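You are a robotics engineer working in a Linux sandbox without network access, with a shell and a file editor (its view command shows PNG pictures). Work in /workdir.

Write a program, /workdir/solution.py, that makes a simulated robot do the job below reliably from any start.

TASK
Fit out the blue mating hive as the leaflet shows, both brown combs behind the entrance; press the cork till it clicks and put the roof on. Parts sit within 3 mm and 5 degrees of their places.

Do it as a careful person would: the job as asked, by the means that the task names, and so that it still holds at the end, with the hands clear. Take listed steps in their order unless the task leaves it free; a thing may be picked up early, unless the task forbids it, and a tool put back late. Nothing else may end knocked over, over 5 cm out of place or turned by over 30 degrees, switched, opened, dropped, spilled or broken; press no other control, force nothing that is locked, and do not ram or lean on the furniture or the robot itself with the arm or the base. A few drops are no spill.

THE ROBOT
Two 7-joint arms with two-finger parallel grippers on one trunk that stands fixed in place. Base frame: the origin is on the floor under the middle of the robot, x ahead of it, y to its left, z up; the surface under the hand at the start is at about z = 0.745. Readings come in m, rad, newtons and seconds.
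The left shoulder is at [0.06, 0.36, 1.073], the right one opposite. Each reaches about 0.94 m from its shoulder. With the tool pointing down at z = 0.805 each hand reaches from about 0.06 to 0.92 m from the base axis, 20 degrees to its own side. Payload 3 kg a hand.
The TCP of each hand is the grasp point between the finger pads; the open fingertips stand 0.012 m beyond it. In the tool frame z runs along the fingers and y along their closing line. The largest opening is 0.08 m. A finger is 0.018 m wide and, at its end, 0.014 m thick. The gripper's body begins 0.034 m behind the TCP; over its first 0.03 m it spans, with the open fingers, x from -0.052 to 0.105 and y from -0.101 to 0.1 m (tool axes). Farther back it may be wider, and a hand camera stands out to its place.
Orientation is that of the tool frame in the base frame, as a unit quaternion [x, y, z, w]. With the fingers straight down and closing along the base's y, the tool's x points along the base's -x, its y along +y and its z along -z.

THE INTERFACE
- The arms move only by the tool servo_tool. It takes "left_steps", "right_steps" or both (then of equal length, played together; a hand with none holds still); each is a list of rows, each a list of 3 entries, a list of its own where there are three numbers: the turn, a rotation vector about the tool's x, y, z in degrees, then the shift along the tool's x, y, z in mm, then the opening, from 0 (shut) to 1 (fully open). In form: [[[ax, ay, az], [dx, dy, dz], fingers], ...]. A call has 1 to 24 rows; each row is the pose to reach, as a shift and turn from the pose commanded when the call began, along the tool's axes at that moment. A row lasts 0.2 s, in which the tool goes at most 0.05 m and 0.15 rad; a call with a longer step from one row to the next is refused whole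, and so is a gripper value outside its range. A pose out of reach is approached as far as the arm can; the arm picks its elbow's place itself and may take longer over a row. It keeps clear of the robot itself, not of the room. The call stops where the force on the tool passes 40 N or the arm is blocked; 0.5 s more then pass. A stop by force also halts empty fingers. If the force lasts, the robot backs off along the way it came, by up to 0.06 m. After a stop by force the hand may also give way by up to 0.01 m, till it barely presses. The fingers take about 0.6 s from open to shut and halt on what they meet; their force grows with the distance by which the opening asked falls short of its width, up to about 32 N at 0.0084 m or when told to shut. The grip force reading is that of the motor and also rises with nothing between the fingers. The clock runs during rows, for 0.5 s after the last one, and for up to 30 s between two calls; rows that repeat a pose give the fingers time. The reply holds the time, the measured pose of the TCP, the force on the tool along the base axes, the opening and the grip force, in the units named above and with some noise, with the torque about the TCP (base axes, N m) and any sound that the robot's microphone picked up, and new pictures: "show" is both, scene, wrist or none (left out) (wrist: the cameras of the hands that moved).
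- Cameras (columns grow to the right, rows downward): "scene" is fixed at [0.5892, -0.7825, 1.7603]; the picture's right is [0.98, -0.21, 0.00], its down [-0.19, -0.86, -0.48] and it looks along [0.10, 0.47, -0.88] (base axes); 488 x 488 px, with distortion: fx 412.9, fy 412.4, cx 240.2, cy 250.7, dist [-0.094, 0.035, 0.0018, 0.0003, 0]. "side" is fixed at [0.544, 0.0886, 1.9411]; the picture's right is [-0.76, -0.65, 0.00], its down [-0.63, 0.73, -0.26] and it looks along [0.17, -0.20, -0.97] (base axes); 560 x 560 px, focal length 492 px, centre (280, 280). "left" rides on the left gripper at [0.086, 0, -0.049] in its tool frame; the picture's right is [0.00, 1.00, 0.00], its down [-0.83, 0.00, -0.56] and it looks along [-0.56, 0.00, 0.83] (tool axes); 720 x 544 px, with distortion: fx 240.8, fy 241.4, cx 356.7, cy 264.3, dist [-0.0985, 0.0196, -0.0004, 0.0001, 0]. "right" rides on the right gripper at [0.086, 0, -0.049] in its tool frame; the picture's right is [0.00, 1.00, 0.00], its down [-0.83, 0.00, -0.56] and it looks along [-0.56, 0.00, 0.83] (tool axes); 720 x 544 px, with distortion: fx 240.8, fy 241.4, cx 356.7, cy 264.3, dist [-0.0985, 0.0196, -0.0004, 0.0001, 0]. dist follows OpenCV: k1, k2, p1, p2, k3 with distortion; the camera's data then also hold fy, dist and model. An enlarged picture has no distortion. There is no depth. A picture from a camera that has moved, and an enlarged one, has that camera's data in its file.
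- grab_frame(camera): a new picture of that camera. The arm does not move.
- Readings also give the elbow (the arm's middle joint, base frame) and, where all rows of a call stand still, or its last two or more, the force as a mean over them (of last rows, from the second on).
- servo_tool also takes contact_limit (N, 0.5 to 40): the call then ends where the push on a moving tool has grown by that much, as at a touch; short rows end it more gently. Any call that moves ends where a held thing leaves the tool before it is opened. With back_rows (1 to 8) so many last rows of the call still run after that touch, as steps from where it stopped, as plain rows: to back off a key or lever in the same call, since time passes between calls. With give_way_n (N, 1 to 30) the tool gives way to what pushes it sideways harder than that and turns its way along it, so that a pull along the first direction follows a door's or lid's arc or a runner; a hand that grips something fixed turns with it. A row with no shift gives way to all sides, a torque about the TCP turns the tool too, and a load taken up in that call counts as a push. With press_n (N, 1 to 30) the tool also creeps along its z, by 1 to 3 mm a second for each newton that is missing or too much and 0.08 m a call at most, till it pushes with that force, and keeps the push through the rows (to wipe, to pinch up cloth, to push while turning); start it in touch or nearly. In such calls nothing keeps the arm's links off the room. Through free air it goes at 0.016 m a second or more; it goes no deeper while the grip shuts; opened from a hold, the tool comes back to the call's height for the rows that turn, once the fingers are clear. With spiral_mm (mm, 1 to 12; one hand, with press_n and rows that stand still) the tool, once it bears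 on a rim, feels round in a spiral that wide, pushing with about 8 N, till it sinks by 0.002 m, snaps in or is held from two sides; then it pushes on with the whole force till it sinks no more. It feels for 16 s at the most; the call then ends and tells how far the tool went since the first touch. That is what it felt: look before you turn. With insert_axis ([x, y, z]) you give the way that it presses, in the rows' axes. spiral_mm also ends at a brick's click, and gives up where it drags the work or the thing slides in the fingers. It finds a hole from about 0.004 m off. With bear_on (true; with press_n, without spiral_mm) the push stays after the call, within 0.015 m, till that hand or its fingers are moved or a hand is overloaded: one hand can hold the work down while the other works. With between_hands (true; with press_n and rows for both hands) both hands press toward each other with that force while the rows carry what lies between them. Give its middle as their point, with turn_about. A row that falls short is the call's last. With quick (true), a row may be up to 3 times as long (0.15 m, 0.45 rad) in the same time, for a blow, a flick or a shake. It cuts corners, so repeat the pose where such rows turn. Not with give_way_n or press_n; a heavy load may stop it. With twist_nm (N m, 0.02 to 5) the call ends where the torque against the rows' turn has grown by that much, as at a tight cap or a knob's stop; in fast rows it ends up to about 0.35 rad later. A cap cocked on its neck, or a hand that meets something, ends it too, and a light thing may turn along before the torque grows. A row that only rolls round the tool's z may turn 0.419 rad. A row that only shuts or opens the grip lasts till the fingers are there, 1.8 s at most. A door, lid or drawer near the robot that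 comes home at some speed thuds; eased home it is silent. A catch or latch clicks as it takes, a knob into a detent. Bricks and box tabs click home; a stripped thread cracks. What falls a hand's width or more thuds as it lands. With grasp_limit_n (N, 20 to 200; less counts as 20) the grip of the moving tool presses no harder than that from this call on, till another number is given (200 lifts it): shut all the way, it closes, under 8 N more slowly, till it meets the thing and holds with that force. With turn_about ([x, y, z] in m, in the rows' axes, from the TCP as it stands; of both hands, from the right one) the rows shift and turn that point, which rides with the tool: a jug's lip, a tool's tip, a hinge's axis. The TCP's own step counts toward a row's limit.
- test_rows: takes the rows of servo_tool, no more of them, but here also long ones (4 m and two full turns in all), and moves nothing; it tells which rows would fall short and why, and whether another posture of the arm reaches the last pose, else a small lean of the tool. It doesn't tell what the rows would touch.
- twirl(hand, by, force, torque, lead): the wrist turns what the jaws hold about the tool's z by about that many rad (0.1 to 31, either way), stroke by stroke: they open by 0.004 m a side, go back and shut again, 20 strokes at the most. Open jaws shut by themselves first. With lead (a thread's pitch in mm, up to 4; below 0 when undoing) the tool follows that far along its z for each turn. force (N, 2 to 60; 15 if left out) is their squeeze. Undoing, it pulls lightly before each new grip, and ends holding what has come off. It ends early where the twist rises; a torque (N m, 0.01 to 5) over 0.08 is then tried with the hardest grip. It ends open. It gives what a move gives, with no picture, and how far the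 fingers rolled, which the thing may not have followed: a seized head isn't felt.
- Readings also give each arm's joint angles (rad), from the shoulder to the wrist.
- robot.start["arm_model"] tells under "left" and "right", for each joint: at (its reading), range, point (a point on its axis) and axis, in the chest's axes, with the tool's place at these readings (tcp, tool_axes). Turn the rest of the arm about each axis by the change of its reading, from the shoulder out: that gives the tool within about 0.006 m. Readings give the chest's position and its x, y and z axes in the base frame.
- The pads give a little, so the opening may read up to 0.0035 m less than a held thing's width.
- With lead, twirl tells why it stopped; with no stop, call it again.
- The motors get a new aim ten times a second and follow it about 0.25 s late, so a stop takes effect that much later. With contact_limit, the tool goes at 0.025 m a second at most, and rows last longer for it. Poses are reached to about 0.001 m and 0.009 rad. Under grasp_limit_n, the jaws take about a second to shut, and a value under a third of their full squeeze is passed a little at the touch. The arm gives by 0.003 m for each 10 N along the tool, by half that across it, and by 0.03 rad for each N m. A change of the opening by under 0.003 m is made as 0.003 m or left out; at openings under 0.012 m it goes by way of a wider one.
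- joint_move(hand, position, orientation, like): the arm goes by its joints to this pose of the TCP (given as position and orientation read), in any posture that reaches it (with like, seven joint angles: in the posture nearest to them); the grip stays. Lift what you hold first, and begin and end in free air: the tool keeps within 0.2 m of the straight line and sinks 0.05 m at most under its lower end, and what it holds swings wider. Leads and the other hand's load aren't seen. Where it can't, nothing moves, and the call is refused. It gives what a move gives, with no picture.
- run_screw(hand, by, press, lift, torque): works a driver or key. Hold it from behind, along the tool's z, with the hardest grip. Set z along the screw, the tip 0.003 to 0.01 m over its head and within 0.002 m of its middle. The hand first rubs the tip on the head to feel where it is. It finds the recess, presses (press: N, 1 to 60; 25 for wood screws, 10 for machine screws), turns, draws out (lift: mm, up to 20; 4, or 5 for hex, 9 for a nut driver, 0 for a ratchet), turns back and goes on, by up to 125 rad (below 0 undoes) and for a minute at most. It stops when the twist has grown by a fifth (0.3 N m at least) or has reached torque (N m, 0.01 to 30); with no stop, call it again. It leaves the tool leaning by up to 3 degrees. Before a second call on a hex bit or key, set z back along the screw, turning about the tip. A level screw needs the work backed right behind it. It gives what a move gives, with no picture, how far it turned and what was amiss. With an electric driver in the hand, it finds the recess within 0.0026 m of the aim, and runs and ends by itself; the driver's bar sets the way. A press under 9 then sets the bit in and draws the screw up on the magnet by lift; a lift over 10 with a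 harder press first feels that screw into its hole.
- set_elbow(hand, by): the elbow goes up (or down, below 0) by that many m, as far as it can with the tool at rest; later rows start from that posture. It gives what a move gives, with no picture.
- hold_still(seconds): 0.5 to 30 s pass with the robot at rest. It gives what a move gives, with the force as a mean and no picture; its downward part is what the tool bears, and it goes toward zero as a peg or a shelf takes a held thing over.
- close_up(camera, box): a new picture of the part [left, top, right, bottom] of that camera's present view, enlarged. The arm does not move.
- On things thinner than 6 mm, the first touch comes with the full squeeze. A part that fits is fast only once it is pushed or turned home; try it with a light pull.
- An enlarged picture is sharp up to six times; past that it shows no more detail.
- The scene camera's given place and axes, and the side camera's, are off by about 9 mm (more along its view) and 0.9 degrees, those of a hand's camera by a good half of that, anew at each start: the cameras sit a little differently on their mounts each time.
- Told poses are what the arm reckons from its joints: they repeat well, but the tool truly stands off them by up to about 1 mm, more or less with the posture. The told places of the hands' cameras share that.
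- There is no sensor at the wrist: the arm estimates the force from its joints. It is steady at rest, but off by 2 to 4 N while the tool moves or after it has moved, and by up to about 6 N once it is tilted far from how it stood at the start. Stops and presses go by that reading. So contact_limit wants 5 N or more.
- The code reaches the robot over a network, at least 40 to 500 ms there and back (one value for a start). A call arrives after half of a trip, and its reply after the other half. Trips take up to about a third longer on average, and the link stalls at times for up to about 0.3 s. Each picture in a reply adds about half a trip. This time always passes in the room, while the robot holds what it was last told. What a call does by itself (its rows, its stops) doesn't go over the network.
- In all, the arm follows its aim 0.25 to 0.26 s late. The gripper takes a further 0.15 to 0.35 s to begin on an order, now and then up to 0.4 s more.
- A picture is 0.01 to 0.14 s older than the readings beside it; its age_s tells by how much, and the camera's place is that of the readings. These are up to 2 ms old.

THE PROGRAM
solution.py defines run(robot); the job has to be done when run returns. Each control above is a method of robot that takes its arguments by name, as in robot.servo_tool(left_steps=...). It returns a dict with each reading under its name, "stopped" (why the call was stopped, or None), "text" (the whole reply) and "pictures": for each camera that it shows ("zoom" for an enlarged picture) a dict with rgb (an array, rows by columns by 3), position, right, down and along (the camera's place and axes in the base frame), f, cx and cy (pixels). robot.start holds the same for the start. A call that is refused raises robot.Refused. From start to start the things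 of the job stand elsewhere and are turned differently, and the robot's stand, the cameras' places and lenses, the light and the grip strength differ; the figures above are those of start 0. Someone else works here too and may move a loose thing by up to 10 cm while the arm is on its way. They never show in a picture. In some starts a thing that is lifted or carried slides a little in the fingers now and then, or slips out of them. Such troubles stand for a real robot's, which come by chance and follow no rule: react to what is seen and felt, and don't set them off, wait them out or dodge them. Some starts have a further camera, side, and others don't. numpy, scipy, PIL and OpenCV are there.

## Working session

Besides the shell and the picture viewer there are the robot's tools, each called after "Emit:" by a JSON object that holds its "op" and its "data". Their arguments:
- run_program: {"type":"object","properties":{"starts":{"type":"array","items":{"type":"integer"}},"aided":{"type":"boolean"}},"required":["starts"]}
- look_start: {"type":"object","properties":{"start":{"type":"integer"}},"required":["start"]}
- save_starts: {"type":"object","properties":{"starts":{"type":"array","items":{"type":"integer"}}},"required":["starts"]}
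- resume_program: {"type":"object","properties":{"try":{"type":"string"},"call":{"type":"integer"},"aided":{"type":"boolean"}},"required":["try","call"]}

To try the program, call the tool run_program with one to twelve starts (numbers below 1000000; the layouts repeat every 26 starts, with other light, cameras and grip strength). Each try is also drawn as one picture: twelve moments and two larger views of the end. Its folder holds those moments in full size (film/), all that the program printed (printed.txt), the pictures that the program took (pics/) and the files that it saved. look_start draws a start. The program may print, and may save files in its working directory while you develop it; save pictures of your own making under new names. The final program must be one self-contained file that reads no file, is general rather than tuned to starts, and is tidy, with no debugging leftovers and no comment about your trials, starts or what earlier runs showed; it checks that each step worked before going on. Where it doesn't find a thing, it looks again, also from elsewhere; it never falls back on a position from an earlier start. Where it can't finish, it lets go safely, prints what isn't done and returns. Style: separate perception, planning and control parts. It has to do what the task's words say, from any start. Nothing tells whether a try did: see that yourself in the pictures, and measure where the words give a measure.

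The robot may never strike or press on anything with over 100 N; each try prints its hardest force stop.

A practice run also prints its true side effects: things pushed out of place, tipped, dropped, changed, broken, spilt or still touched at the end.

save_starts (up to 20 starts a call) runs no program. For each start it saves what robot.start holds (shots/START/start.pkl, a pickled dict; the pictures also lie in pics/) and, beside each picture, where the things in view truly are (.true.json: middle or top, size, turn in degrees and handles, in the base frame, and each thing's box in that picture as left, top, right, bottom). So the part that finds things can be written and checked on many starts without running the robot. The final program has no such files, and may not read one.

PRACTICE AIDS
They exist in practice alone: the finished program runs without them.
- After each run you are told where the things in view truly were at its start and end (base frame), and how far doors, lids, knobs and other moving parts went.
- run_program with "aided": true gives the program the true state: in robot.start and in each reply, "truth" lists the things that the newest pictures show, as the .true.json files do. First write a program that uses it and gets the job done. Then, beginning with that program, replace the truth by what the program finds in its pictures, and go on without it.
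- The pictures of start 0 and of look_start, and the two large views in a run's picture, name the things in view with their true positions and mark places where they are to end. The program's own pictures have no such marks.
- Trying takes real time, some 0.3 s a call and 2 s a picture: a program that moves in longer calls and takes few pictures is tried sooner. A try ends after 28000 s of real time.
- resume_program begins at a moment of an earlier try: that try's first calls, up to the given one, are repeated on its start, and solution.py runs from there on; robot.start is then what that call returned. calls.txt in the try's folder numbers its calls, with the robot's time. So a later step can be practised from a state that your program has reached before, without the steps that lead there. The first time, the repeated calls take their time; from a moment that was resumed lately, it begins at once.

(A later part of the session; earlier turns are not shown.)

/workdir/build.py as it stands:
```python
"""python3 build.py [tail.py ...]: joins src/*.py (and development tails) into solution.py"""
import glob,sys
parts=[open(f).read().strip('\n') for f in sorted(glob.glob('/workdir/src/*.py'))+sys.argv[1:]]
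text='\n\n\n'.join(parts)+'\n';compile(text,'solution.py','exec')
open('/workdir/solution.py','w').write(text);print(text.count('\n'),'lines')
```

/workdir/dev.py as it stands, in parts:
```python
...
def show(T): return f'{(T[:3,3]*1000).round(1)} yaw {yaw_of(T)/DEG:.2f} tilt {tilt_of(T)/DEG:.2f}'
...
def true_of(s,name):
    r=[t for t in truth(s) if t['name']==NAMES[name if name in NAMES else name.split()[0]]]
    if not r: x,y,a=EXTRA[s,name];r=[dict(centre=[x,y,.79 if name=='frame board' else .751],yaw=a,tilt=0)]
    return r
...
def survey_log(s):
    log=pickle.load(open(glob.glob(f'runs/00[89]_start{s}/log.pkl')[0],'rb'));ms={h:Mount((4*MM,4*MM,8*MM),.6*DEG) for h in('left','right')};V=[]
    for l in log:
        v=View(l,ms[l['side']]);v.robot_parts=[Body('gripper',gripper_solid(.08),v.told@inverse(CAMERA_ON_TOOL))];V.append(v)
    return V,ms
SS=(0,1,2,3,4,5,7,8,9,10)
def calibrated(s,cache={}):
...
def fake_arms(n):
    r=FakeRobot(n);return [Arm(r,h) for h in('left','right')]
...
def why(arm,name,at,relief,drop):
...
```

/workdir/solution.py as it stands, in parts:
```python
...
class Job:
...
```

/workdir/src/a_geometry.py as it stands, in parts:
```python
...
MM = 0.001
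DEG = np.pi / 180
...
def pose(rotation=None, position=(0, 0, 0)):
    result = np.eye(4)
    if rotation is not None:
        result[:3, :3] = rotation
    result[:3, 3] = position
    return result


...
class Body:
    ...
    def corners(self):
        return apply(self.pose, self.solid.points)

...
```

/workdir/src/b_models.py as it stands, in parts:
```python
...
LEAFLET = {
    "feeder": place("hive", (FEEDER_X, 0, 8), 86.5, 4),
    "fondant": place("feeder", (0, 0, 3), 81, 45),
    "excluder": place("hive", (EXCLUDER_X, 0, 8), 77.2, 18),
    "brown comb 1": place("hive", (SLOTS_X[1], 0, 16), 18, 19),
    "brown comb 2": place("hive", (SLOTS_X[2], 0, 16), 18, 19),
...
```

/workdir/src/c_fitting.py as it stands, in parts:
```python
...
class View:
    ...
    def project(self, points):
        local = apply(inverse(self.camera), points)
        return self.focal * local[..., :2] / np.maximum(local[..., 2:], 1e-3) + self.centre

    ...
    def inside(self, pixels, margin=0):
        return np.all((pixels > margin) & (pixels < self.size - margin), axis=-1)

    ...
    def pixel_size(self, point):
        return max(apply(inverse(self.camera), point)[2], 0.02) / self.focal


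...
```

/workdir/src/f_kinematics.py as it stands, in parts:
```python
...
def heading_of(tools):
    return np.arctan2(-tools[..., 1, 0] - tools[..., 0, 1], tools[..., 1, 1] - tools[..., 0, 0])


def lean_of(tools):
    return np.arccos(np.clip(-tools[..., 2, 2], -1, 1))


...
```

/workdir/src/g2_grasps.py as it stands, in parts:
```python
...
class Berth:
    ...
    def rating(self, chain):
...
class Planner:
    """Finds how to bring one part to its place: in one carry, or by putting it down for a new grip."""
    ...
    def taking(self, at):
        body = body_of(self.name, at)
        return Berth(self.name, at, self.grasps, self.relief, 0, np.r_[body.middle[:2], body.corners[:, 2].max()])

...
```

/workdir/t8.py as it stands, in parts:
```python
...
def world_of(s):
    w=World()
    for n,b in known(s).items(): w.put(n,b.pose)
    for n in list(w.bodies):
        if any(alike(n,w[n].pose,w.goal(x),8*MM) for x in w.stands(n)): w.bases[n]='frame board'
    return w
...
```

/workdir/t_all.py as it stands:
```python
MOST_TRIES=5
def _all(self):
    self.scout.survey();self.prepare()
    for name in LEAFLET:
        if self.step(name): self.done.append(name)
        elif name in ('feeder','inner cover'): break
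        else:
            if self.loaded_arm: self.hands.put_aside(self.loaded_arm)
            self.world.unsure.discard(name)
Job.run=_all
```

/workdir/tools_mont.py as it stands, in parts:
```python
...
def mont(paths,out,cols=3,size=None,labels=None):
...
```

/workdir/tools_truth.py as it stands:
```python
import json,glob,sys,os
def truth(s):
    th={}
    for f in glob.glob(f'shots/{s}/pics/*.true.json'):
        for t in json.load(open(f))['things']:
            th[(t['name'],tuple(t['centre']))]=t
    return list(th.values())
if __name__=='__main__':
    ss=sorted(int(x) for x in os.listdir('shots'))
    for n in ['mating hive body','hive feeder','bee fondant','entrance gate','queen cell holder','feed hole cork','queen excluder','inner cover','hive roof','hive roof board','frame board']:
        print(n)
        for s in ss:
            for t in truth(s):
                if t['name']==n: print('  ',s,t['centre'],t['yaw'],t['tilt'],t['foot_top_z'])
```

```bash
cd /workdir; cat > t10.py <<'EOF'
from t8 import *
name=sys.argv[1]
for s in map(int,sys.argv[2:]):
    w=world_of(s);arms=fake_arms(s);b=w[name]
    print('=====',s,show(b.pose),'z axis',b.pose[:3,2].round(2),'y axis',b.pose[:3,1].round(2),'low',b.corners[:,2].min().round(4),'board',show(w['frame board'].pose))
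    P=Planner(w,arms,name,LEAFLET[name]);why(arms[1],name,b.pose,P.relief,0)
    be=P.taking(b.pose);r=be.rating(arms[1].chain);ok=np.flatnonzero(np.isfinite(r.cost))
    for k in ok[np.argsort(r.cost[ok])][:12]:
        g=P.grasps[k];t=r.twin[k]@g.hold;print(f'   take c={r.cost[k]:.1f} w{g.width/MM:.0f} tcp={(g.hold[:3,3]/MM).round().astype(int).tolist()} dir={g.hold[:3,2].round(2)} lean {lean_of(t)/DEG:.0f} hd {heading_of(t)/DEG:.0f}')
    print('   n',len(ok))
EOF
python3 t10.py gate 0 2 5 8 9 3; python3 tools_truth.py | awk '/entrance gate/,/feed hole/'
```

```text
===== 0 [ 596.9 -283.7  747.9] yaw -6.06 tilt 64.93 z axis [-0.16 -0.89  0.42] y axis [0.   0.43 0.9 ] low 0.7447 board [ 742.9 -438.8  744.9] yaw -86.73 tilt 0.01
gate right 224 span 0.542
     w40 tcp=[0, 7, 32] lean 6 hd 82 finger 0.2 palm 0.7 ik True True
     w40 tcp=[0, 8, 30] lean 11 hd 81 finger 0.7 palm -1.1 ik True True
     w40 tcp=[0, 7, 32] lean 6 hd -98 finger 0.2 palm 0.8 ik True True
   n 0
===== 2 [ 556.1 -368.8  761.4] yaw 48.98 tilt 88.90 z axis [-0.11 -0.99  0.02] y axis [-0.82  0.1   0.57] low 0.7438 board [ 726.5 -530.1  745. ] yaw -91.18 tilt 0.01
gate right 228 span 0.496
     w52 tcp=[20, 4, 26] lean 5 hd -6 finger -21.9 palm -49.0 ik True True
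     w52 tcp=[19, 6, 26] lean 10 hd -6 finger -21.3 palm -62.5 ik True True
     w52 tcp=[19, 6, 26] lean 10 hd 174 finger -21.3 palm -61.7 ik True True
   take c=0.8 w52 tcp=[14, 1, 26] dir=[-0.87 -0.5   0.  ] lean 5 hd -6
   take c=0.8 w52 tcp=[14, 1, 26] dir=[-0.71 -0.71  0.  ] lean 10 hd -6
   take c=0.9 w52 tcp=[17, 3, 26] dir=[-0.87 -0.5   0.  ] lean 5 hd -6
   take c=1.0 w52 tcp=[17, 4, 26] dir=[-0.71 -0.71  0.  ] lean 10 hd -6
   take c=1.0 w52 tcp=[14, 0, 26] dir=[-0.97 -0.26  0.  ] lean 20 hd -7
   take c=1.1 w52 tcp=[20, 4, 26] dir=[-0.87 -0.5   0.  ] lean 5 hd -6
   take c=1.2 w52 tcp=[18, 1, 26] dir=[-0.97 -0.26  0.  ] lean 20 hd -7
   take c=1.2 w52 tcp=[19, 6, 26] dir=[-0.71 -0.71  0.  ] lean 10 hd -6
   take c=1.2 w52 tcp=[14, 1, 26] dir=[-0.5  -0.87  0.  ] lean 25 hd -6
   take c=1.4 w52 tcp=[16, 4, 26] dir=[-0.5  -0.87  0.  ] lean 25 hd -6
   take c=1.4 w52 tcp=[21, 2, 26] dir=[-0.97 -0.26  0.  ] lean 20 hd -7
   take c=1.6 w52 tcp=[17, 7, 26] dir=[-0.5  -0.87  0.  ] lean 25 hd -6
   n 26
===== 5 [ 562.2 -425.1  756.9] yaw 15.06 tilt 79.58 z axis [ 0.25 -0.95  0.18] y axis [-0.05  0.17  0.98] low 0.7451 board [ 721.9 -501.7  745. ] yaw -84.97 tilt 0.01
gate right 226 span 0.506
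     w52 tcp=[-13, 8, 26] lean 10 hd 15 finger -4.0 palm -37.9 ik True True
     w52 tcp=[-15, 8, 26] lean 18 hd 16 finger -2.5 palm -32.2 ik True True
     w52 tcp=[-13, 5, 26] lean 10 hd 15 finger -1.1 palm -34.9 ik True True
   take c=1.0 w52 tcp=[-13, 5, 26] dir=[-0. -1.  0.] lean 10 hd 15
   take c=1.2 w52 tcp=[-13, 8, 26] dir=[-0. -1.  0.] lean 10 hd 15
   take c=1.3 w52 tcp=[-15, 8, 26] dir=[ 0.26 -0.97  0.  ] lean 18 hd 16
   n 3
===== 8 [ 626.2 -416.9  758.1] yaw 172.26 tilt 77.58 z axis [0.13 0.97 0.22] y axis [-0.03 -0.21  0.98] low 0.7477 board [ 777.4 -444.8  745.1] yaw -90.96 tilt 0.03
gate right 208 span 0.569
     w52 tcp=[15, 8, 26] lean 20 hd -9 finger -3.0 palm -30.4 ik True True
     w52 tcp=[17, 7, 26] lean 33 hd -11 finger -1.9 palm -8.4 ik True True
     w52 tcp=[14, 5, 26] lean 20 hd -9 finger -0.2 palm -27.6 ik True True
   take c=1.4 w52 tcp=[15, 8, 26] dir=[-0.26 -0.97  0.  ] lean 20 hd -9
   take c=1.9 w52 tcp=[17, 7, 26] dir=[-0.5  -0.87  0.  ] lean 33 hd -11
   take c=2.4 w52 tcp=[14, 5, 26] dir=[-0.26 -0.97  0.  ] lean 20 hd -9
   n 3
===== 9 [ 653.3 -416.9  756.4] yaw -100.43 tilt 60.54 z axis [-0.85  0.2   0.49] y axis [ 0.49 -0.06  0.87] low 0.7537 board [ 733.9 -433.   745. ] yaw -87.33 tilt 0.04
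gate right 206 span 0.596
     w40 tcp=[0, 6, 48] lean 16 hd -12 finger 2.8 palm -27.0 ik True True
     w40 tcp=[0, 6, 48] lean 16 hd 168 finger 2.8 palm -27.0 ik True True
     w40 tcp=[0, 7, 46] lean 3 hd 168 finger 1.2 palm 3.3 ik True True
   n 0
===== 3 [ 620.6 -319.1  745.8] yaw -0.27 tilt 46.13 z axis [ 0.   -0.72  0.69] y axis [0.01 0.69 0.72] low 0.7442 board [ 733.8 -497.7  745. ] yaw -91.42 tilt 0.01
gate right 200 span 0.562
     w40 tcp=[0, 8, 42] lean 44 hd 90 finger -17.2 palm -30.5 ik True True
     w40 tcp=[0, 8, 44] lean 29 hd 90 finger -15.8 palm -50.0 ik True True
     w40 tcp=[0, 6, 34] lean 1 hd 90 finger -15.5 palm -15.8 ik True True
   take c=0.3 w40 tcp=[0, 1, 29] dir=[ 0.   -0.71 -0.71] lean 1 hd 90
   take c=0.4 w40 tcp=[0, 1, 28] dir=[ 0.   -0.87 -0.5 ] lean 14 hd 90
   take c=0.4 w40 tcp=[0, 1, 42] dir=[ 0.   -0.87 -0.5 ] lean 14 hd 90
   take c=0.4 w40 tcp=[0, 4, 16] dir=[ 0.   -0.71 -0.71] lean 1 hd 90
   take c=0.4 w40 tcp=[0, 4, 32] dir=[ 0.   -0.71 -0.71] lean 1 hd 90
   take c=0.4 w40 tcp=[0, 4, 46] dir=[ 0.   -0.71 -0.71] lean 1 hd 90
   take c=0.5 w40 tcp=[0, 4, 30] dir=[ 0.   -0.87 -0.5 ] lean 14 hd 90
   take c=0.5 w40 tcp=[0, 4, 44] dir=[ 0.   -0.87 -0.5 ] lean 14 hd 90
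   take c=0.6 w40 tcp=[0, 6, 18] dir=[ 0.   -0.71 -0.71] lean 1 hd 90
   take c=0.6 w40 tcp=[0, 6, 34] dir=[ 0.   -0.71 -0.71] lean 1 hd 90
   take c=0.6 w40 tcp=[0, 6, 48] dir=[ 0.   -0.71 -0.71] lean 1 hd 90
   take c=0.7 w40 tcp=[0, 7, 16] dir=[ 0.   -0.87 -0.5 ] lean 14 hd 90
   n 38
entrance gate
   0 [0.594, -0.309, 0.751] -9.0 66 [0.729, 0.772]
   1 [0.613, -0.462, 0.782] -90.0 4 [0.756, 0.809]
   2 [0.56, -0.396, 0.758] -7.0 90 [0.735, 0.78]
   3 [0.621, -0.345, 0.757] 0.0 47 [0.732, 0.782]
   4 [0.611, -0.44, 0.783] 67.0 3 [0.756, 0.809]
   5 [0.569, -0.45, 0.754] 15.0 82 [0.74, 0.768]
   6 [0.632, -0.335, 0.758] -146.0 90 [0.735, 0.78]
   7 [0.653, -0.429, 0.782] -87.0 4 [0.756, 0.809]
   8 [0.632, -0.392, 0.754] 173.0 82 [0.74, 0.768]
   9 [0.628, -0.411, 0.762] -102.0 64 [0.741, 0.782]
   10 [0.663, -0.362, 0.782] -90.0 4 [0.756, 0.809]
   11 [0.624, -0.335, 0.75] -175.0 64 [0.729, 0.77]
   12 [0.649, -0.367, 0.782] -88.0 4 [0.756, 0.809]
queen cell holder
   0 [0.658, -0.39, 0.78] -64.0 0 [0.757, 0.804]
   1 [0.638, -0.518, 0.766] -45.0 74 [0.744, 0.789]
   2 [0.706, -0.499, 0.784] 143.0 4 [0.76, 0.808]
   3 [0.658, -0.428, 0.78] 177.0 0 [0.757, 0.804]
   4 [0.685, -0.49, 0.784] -90.0 0 [0.761, 0.808]
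   5 [0.672, -0.45, 0.784] -85.0 0 [0.761, 0.808]
   6 [0.76, -0.55, 0.78] 173.0 0 [0.757, 0.804]
   7 [0.757, -0.492, 0.766] -161.0 74 [0.748, 0.784]
   8 [0.777, -0.432, 0.766] -134.0 74 [0.748, 0.784]
   9 [0.687, -0.38, 0.784] -87.0 0 [0.761, 0.808]
   10 [0.735, -0.39, 0.784] -90.0 0 [0.761, 0.808]
   11 [0.712, -0.421, 0.766] 31.0 74 [0.746, 0.786]
   12 [0.722, -0.392, 0.784] -88.0 0 [0.761, 0.808]
feed hole cork
```

```bash
cd /workdir; cat > t11.py <<'EOF'
from t8 import *
name=sys.argv[1];ims=[];labs=[]
for s in map(int,sys.argv[2:]):
    V,ms,h=calibrated(s) if s in SS else (*survey_log(s),None)
    c=np.array(true_of(s,name)[0]['centre'])
    good=sorted([v for v in V if v.inside(v.project(c),30)],key=lambda v:v.pixel_size(c))[:2]
    for v in good:
        p=v.project(c);r=int(0.07/v.pixel_size(c));M=np.array([[150/r,0,150-p[0]*150/r],[0,150/r,150-p[1]*150/r]])
        ims.append(cv2.warpAffine(v.rgb,M,(300,300),flags=cv2.INTER_CUBIC));labs.append(f'{s}')
mont(ims,'v/m.png',4,None,labs)
EOF
python3 t11.py gate 0 2 3 5 6 8 9 11
```

```text
Traceback (most recent call last):
  File "/workdir/t11.py", line 4, in <module>
    V,ms,h=calibrated(s) if s in SS else (*survey_log(s),None)
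                                           ~~~~~~~~~~^^^
  File "/workdir/dev.py", line 43, in survey_log
    log=pickle.load(open(glob.glob(f'runs/00[89]_start{s}/log.pkl')[0],'rb'));ms={h:Mount((4*MM,4*MM,8*MM),.6*DEG) for h in('left','right')};V=[]
                         ~~~~~~~~~~~~~~~~~~~~~~~~~~~~~~~~~~~~~~~~~~^^^
IndexError: list index out of range
```

View /workdir/v/m.png

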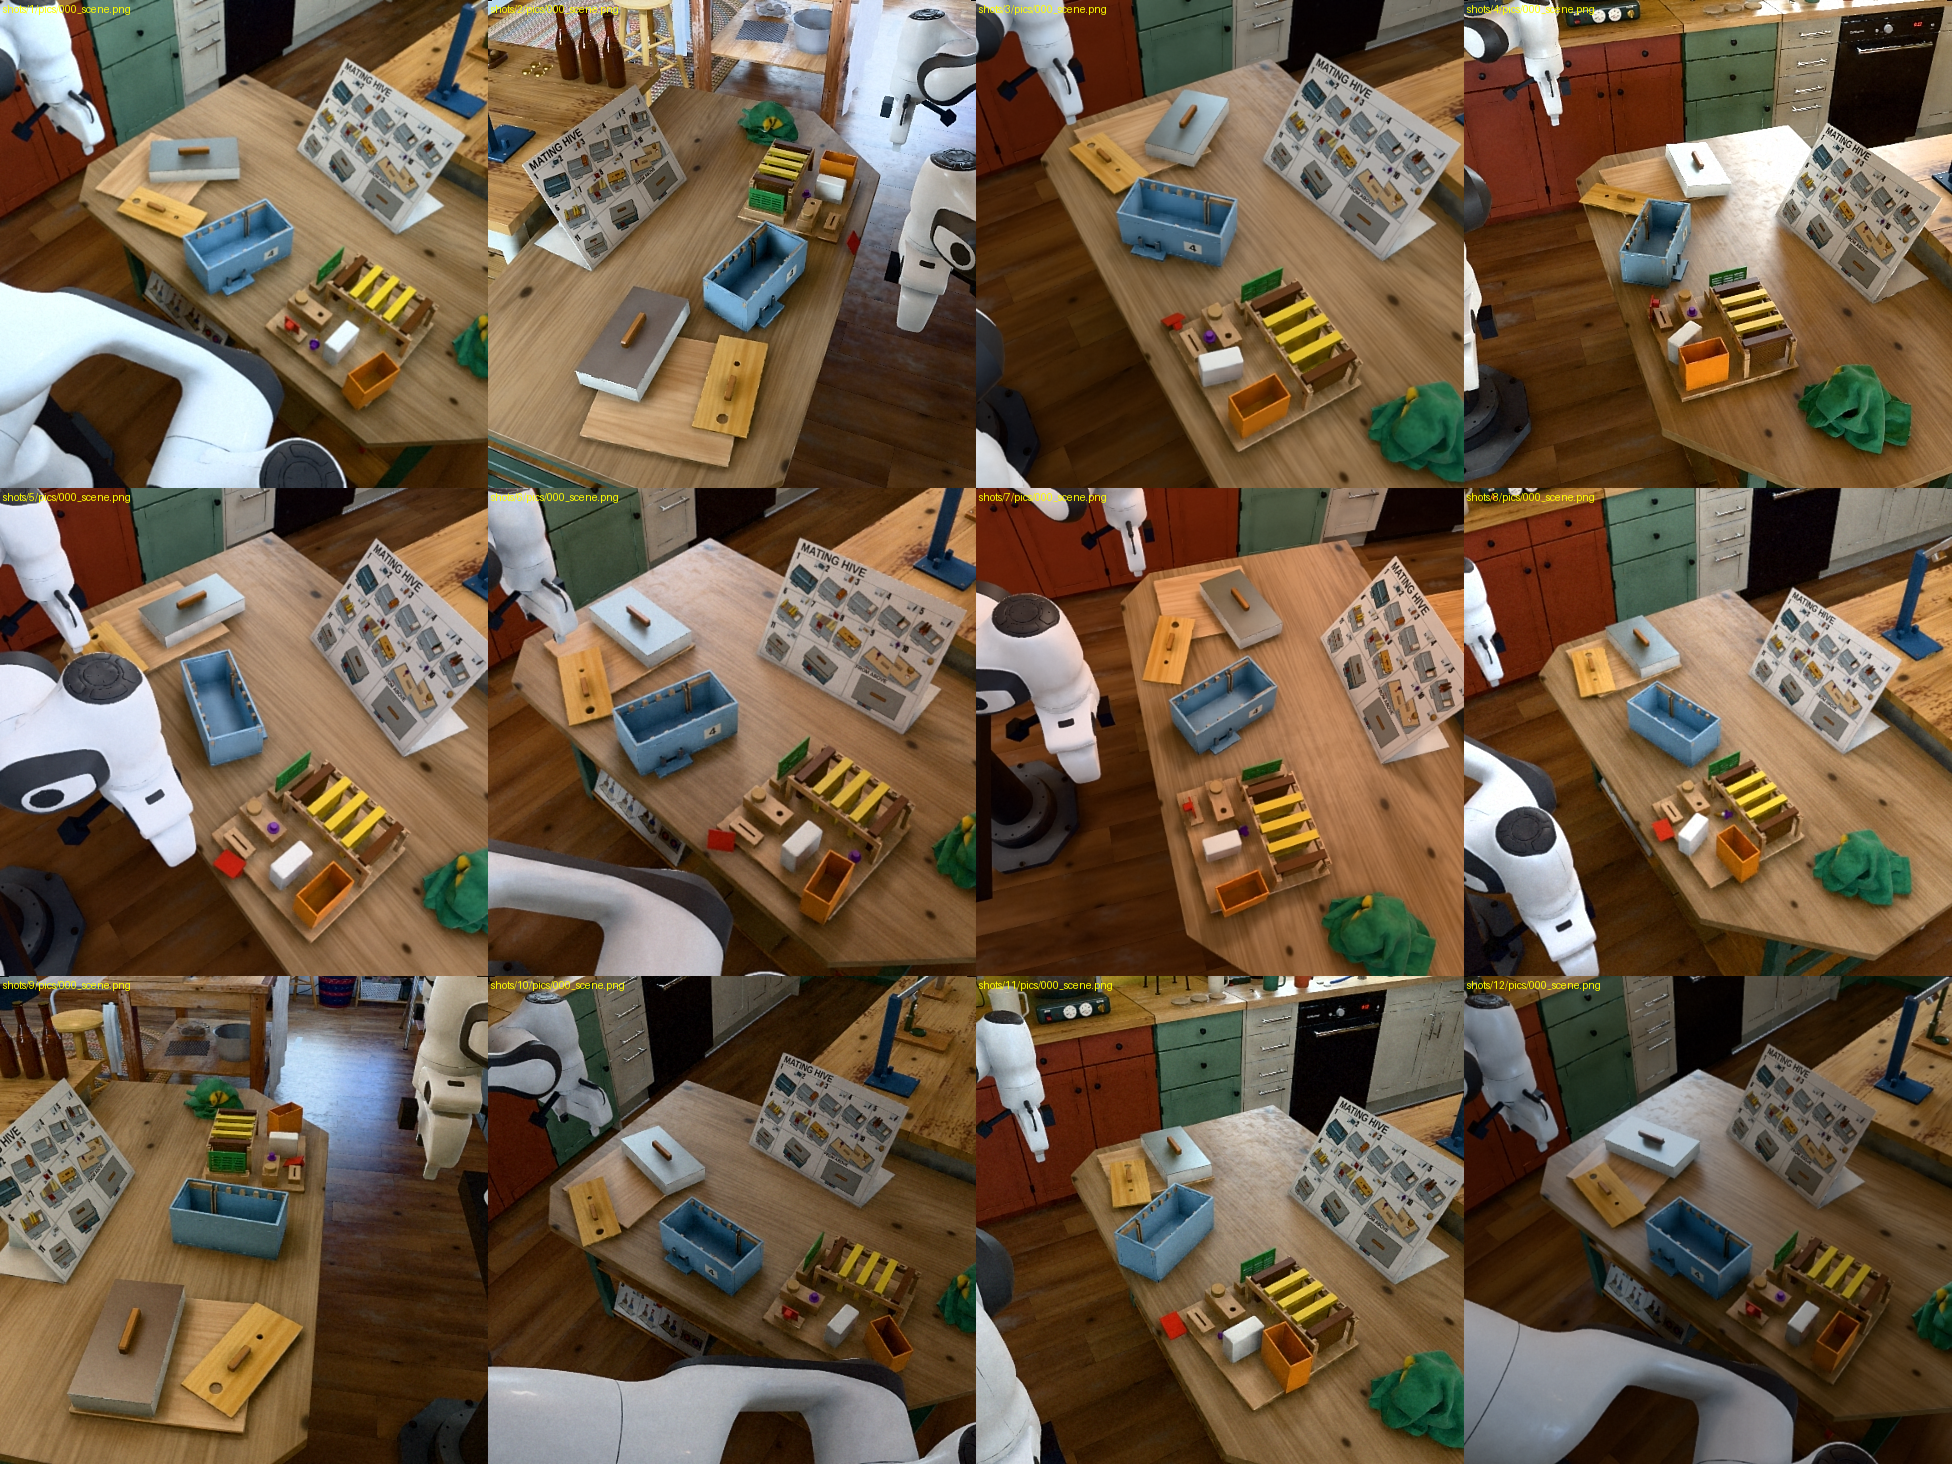

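```bash
cd /workdir; python3 t11.py gate 0 2 3 5 8 9
```

```text
(no output)
```

View /workdir/v/m.png

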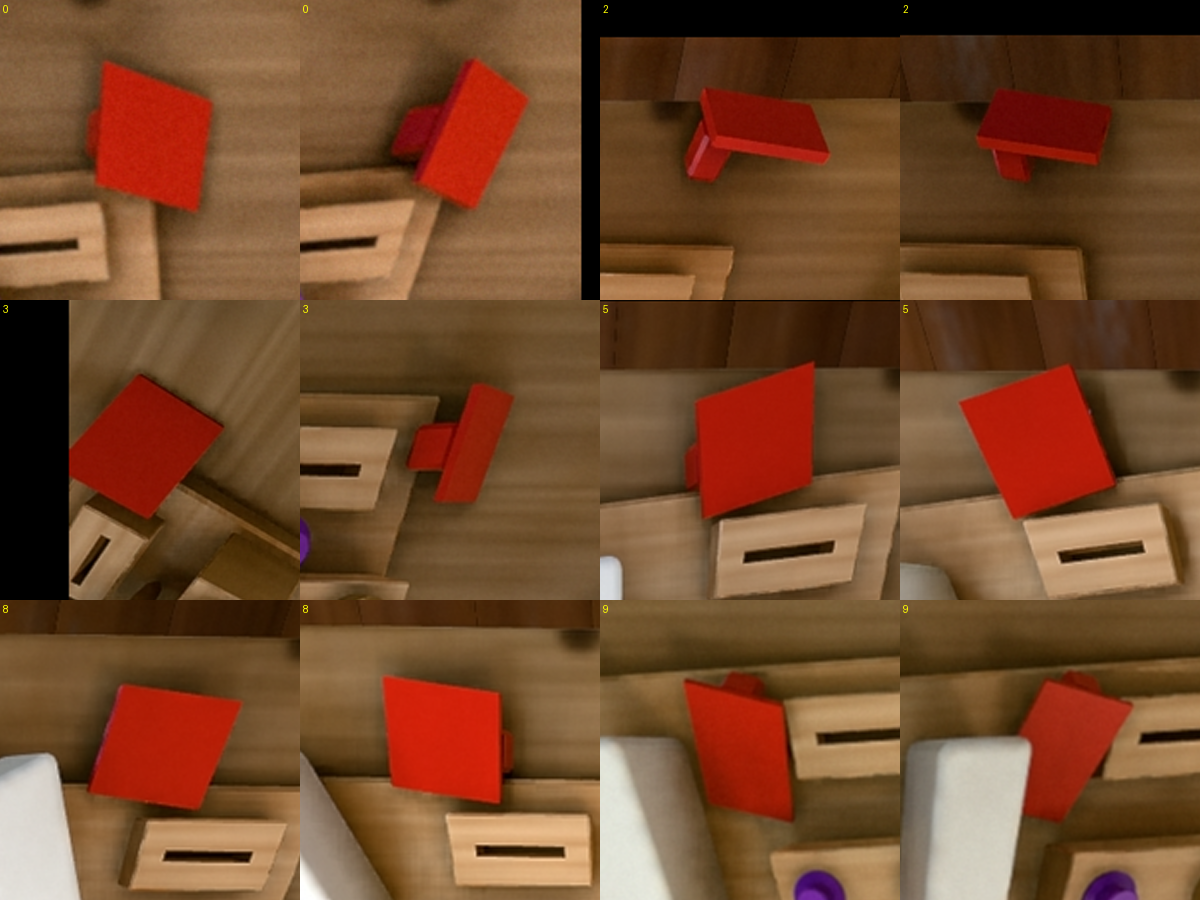

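```bash
cd /workdir; python3 t11.py "cell holder" 1 7 8 0 3; python3 t10.py "cell holder" 1 7 8 0 3
```

```text
===== 1 [ 657.7 -511.8  761. ] yaw 18.69 tilt 73.41 z axis [-0.91 -0.29  0.29] y axis [-0.31  0.95 -0.02] low 0.7583 board [ 728.7 -546.4  745. ] yaw -90.55 tilt 0.05
cell holder right 772 span 0.617
     w24 tcp=[0, -7, 36] lean 31 hd 30 finger 39.0 palm 30.3 ik True True
     w24 tcp=[0, 7, 36] lean 31 hd 30 finger 39.0 palm 30.3 ik True True
     w13 tcp=[0, -3, 48] lean 54 hd 40 finger 40.0 palm 20.3 ik True True
   n 0
===== 7 [ 766.6 -462.   755.7] yaw 79.53 tilt 69.66 z axis [-0.14 -0.93  0.35] y axis [-0.99  0.16  0.03] low 0.7534 board [ 772.7 -506.3  745. ] yaw -87.51 tilt 0.02
cell holder right 880 span 0.714
     w13 tcp=[0, -6, 47] lean 35 hd 98 finger 64.9 palm 67.0 ik True True
     w13 tcp=[0, -6, 47] lean 35 hd 98 finger 65.2 palm 67.0 ik True True
     w13 tcp=[0, 6, 47] lean 35 hd 98 finger 64.9 palm 67.0 ik True True
   n 0
===== 8 [ 759.6 -417.   764.2] yaw 139.82 tilt 73.82 z axis [ 0.69 -0.67  0.28] y axis [-0.68 -0.73 -0.06] low 0.7612 board [ 777.4 -444.8  745.1] yaw -90.96 tilt 0.03
cell holder right 772 span 0.702
     w24 tcp=[0, -8, 34] lean 14 hd -40 finger 70.1 palm 54.1 ik True True
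     w24 tcp=[0, -8, 34] lean 14 hd 140 finger 70.1 palm 54.1 ik True True
     w24 tcp=[0, 8, 34] lean 14 hd -40 finger 70.1 palm 54.1 ik True True
   n 0
===== 0 [ 656.  -390.7  759.4] yaw 6.46 tilt 1.77 z axis [0.02 0.02 1.  ] y axis [-0.11  0.99 -0.02] low 0.7593 board [ 742.9 -438.8  744.9] yaw -86.73 tilt 0.01
cell holder right 2544 span 0.597
     w13 tcp=[0, -5, 47] lean 37 hd 166 finger -30.2 palm -15.7 ik True True
     w13 tcp=[0, 5, 47] lean 37 hd 166 finger -30.2 palm -15.7 ik True True
     w13 tcp=[0, -4, 48] lean 29 hd 165 finger -11.9 palm -17.0 ik True True
   take c=0.2 w13 tcp=[0, 0, 46] dir=[ 0. -0. -1.] lean 2 hd 45
   take c=0.2 w13 tcp=[0, 0, 46] dir=[ 0. -0. -1.] lean 2 hd 45
   take c=0.2 w13 tcp=[0, 1, 46] dir=[ 0.   -0.13 -0.99] lean 9 hd 30
   take c=0.2 w13 tcp=[0, -1, 46] dir=[ 0.    0.13 -0.99] lean 9 hd 30
   take c=0.4 w13 tcp=[0, 0, 49] dir=[ 0. -0. -1.] lean 2 hd 45
   take c=0.4 w13 tcp=[0, 0, 49] dir=[ 0. -0. -1.] lean 2 hd 45
   take c=0.4 w13 tcp=[0, 1, 49] dir=[ 0.   -0.13 -0.99] lean 6 hd 45
   take c=0.4 w13 tcp=[0, -1, 49] dir=[ 0.    0.13 -0.99] lean 6 hd 45
   take c=0.4 w13 tcp=[0, 1, 49] dir=[ 0.   -0.13 -0.99] lean 9 hd 30
   take c=0.4 w13 tcp=[0, -1, 49] dir=[ 0.    0.13 -0.99] lean 9 hd 30
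   take c=0.5 w13 tcp=[0, -2, 49] dir=[ 0.    0.26 -0.97] lean 14 hd -15
   take c=0.5 w13 tcp=[0, 2, 49] dir=[ 0.   -0.26 -0.97] lean 14 hd -15
   n 56
===== 3 [ 656.8 -426.9  759.3] yaw 137.90 tilt 1.74 z axis [0.02 0.02 1.  ] y axis [-0.67 -0.74  0.03] low 0.7592 board [ 733.8 -497.7  745. ] yaw -91.42 tilt 0.01
cell holder right 2544 span 0.601
     w13 tcp=[0, 0, 49] lean 2 hd 0 finger -38.2 palm -19.9 ik True True
     w13 tcp=[0, 0, 49] lean 2 hd 0 finger -38.2 palm -19.9 ik True True
     w13 tcp=[0, 0, 49] lean 2 hd 0 finger -38.2 palm -19.9 ik True True
   take c=0.2 w13 tcp=[0, 0, 46] dir=[ 0. -0. -1.] lean 2 hd 30
   take c=0.2 w13 tcp=[0, 0, 46] dir=[ 0. -0. -1.] lean 2 hd 30
   take c=0.2 w13 tcp=[0, 1, 46] dir=[ 0.   -0.13 -0.99] lean 6 hd 30
   take c=0.2 w13 tcp=[0, -1, 46] dir=[ 0.    0.13 -0.99] lean 6 hd 30
   take c=0.2 w13 tcp=[0, 1, 46] dir=[ 0.   -0.13 -0.99] lean 9 hd 15
   take c=0.2 w13 tcp=[0, -1, 46] dir=[ 0.    0.13 -0.99] lean 9 hd 15
   take c=0.4 w13 tcp=[0, 0, 49] dir=[ 0. -0. -1.] lean 2 hd 30
   take c=0.4 w13 tcp=[0, 0, 49] dir=[ 0. -0. -1.] lean 2 hd 30
   take c=0.4 w13 tcp=[0, 1, 49] dir=[ 0.   -0.13 -0.99] lean 6 hd 30
   take c=0.4 w13 tcp=[0, -1, 49] dir=[ 0.    0.13 -0.99] lean 6 hd 30
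   take c=0.4 w13 tcp=[0, 1, 49] dir=[ 0.   -0.13 -0.99] lean 9 hd 15
   take c=0.4 w13 tcp=[0, -1, 49] dir=[ 0.    0.13 -0.99] lean 9 hd 15
   n 74
```

View /workdir/v/m.png

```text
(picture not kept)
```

```bash
cd /workdir; git status 2>/dev/null | head -1; grep -c "def slide" src/j_skills.py; cat > mk.py <<'EOF'
"""python3 mk.py STEP ...: builds solution.py with logs, doing only these steps (all if none)"""
import sys,os
only=sys.argv[1:]
open('t_only.py','w').write(f'''
_only={only!r}
_step0=Job.step
Job.step=lambda self,name:_step0(self,name) if not _only or any(o in name for o in _only) else True
''')
os.system('python3 build.py t_all.py t_log.py t_only.py')
EOF
python3 mk.py cover holder cork roof
```

```text
1
2464 lines
```

Emit:
{"op": "run_program", "data": {"starts": [12], "aided": true}}

```text
start 12: the program ran to its end; ended at 434 s after 166 calls; force stops 0; side effects: hive cork is still touched; picture: runs/013_start12/film.png
truly, at the start (base frame, m): mating hive body middle [0.698, -0.155, 0.795], turned -91.0 degrees; yellow foundation frame middle [0.833, -0.424, 0.804], turned -88.0 degrees; brown comb frame middle [0.838, -0.553, 0.804], turned -88.0 degrees; brown comb frame middle [0.832, -0.381, 0.804], turned -88.0 degrees; yellow foundation frame middle [0.835, -0.467, 0.804], turned -88.0 degrees; yellow foundation frame middle [0.837, -0.51, 0.804], turned -88.0 degrees; queen excluder middle [0.83, -0.328, 0.799], turned -88.0 degrees; hive feeder middle [0.701, -0.548, 0.799], turned -88.0 degrees; bee fondant middle [0.698, -0.468, 0.79], turned -88.0 degrees; entrance gate middle [0.649, -0.367, 0.782], turned -88.0 degrees; inner cover middle [0.709, 0.182, 0.767], turned 79.0 degrees; queen cell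 holder middle [0.722, -0.392, 0.784], turned -88.0 degrees; hive roof middle [0.925, 0.226, 0.788], turned 100.0 degrees; feed hole cork middle [0.72, -0.337, 0.794], turned -88.0 degrees
truly, at the end (base frame, m): mating hive body middle [0.664, -0.119, 0.795], turned -91.0 degrees; yellow foundation frame middle [0.833, -0.424, 0.804], turned -88.0 degrees; brown comb frame middle [0.838, -0.553, 0.804], turned -88.0 degrees; brown comb frame middle [0.832, -0.381, 0.804], turned -88.0 degrees; yellow foundation frame middle [0.835, -0.467, 0.804], turned -88.0 degrees; yellow foundation frame middle [0.837, -0.51, 0.804], turned -88.0 degrees; queen excluder middle [0.83, -0.328, 0.799], turned -88.0 degrees; hive feeder middle [0.701, -0.548, 0.799], turned -88.0 degrees; bee fondant middle [0.698, -0.468, 0.79], turned -88.0 degrees; entrance gate middle [0.649, -0.367, 0.782], turned -88.0 degrees; inner cover middle [0.845, -0.062, 0.893], turned -92.0 degrees; queen cell holder middle [0.847, -0.014, 0.88], turned -29.0 degrees; hive roof middle [0.925, 0.226, 0.788], turned 100.0 degrees; feed hole cork middle [0.841, -0.146, 0.893], turned -148.0 degrees; frame board middle [0.769, -0.446, 0.79], turned -88.0 degrees; mating hive leaflet middle [1.197, -0.1, 0.878], turned -103.0 degrees
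z 867.8
[136 628s] insert -> False above seat [ 1.3 -0.5 17. ] [-0.1  0.3  0.1] F [-0.3 -0.3 -1.4]
cork: the cork did not go in
[137 631s] from_hand -> r c=0.4 w=30 tcp=[0, 0, 28] lean=4 hd=59 to inner cover lean=3 hd=60
[140 641s] follow hive True 0.40/383 [ 1.2 -2.6  0.5] [ 0.  -0.   1.1]  true[-11.5  -4.6   0.5] tilt 0/0
[141 645s] pin 0.18 [-0.5  0.6  1.3] [-0.11 -0.13  0.07]
[141 646s] load cork 0.51/339 [-0.6 -0.   0.2] [ 0.2 -0.2 -0.1]  true[-1.4 -0.5  0.1] tilt 3/1
[143 658s]    reply stopped in row 14 (right hand): the force on the tool changed by as much as was asked; the commanded pose now lies on the row's line, as far along as the tool got stopped in row 14 (right hand): the force on the tool changed by as much as was asked; the commanded pose now lies on the row's line, as far along as the tool got F [ 1.1 -0.6  1. ] z 868.0
[144 661s] insert -> False above seat [-0.1  0.3 16.5] [0.  0.1 0.4] F [ 0.1 -1.2 -1.1]
[146 668s] follow hive False 0.38/376 [ 2. -3. -0.] [-0.  -0.   1.1]  true[-14.5  -6.8   0.5] tilt 0/0
cork: the hive is not where it was
[151 702s] locate hive 0.69  [ 662. -120.  795.] yaw -91  true[-1.7 -0.7 -0. ] tilt 0/0
[151 702s] from_hand -> r c=0.4 w=30 tcp=[0, 1, 28] lean=4 hd=66 to inner cover lean=3 hd=60
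[154 720s] follow hive True 0.62/356 [ 0.8 -1.5  1.1] [0.1 0.2 0. ]  true[-3.4 -1.7  1. ] tilt 0/0
[155 722s] pin 0.60 [-2.4  0.6 -0.2] [ 0.07  0.02 -0.01]
[155 724s] load cork 0.46/306 [0.6 0.  0.1] [-0.   1.3  0. ]  true[-1.9 -1.5  0.5] tilt 3/1
cork: the right arm did not get there: out of reach
[157 733s] from_hand -> r c=0.4 w=30 tcp=[0, 1, 28] lean=5 hd=60 to inner cover lean=4 hd=60
[160 743s] follow hive True 0.54/387 [ 0.7 -1.6 -0.1] [-0.1  0.  -0.7]  true[-5.  -2.2  1. ] tilt 0/0
[161 747s] pin 0.62 [ 1.1  1.2 -0.9] [ 0.13 -0.56  0.1 ]
[161 748s] load cork 0.56/228 [-1.5 -0.1  0.2] [ 0.  -1.5  0. ]  true[-0.6 -0.2 -0.2] tilt 3/0
cork: the right arm did not get there: out of reach
[163 757s] put_aside cork
[164 764s]    reply None right hand out of reach, approached as far as the arm can: row 6 (row 6: the arm is stretched; short by 0.038 m and 0.0 rad) F [ 1.4  0.3 -0.1] z 907.0
Stopped: the right arm did not get there: out of reach
[165 769s] put_aside cork
[166 771s]    reply None right hand out of reach, approached as far as the arm can: row 2 (row 2: the arm is stretched; short by 0.014 m and 0.0 rad) F [ 0.5  0.2 -1.1] z 907.8
the right arm did not get there: out of reach
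Not done: cork, roof
[166 771s] end
```

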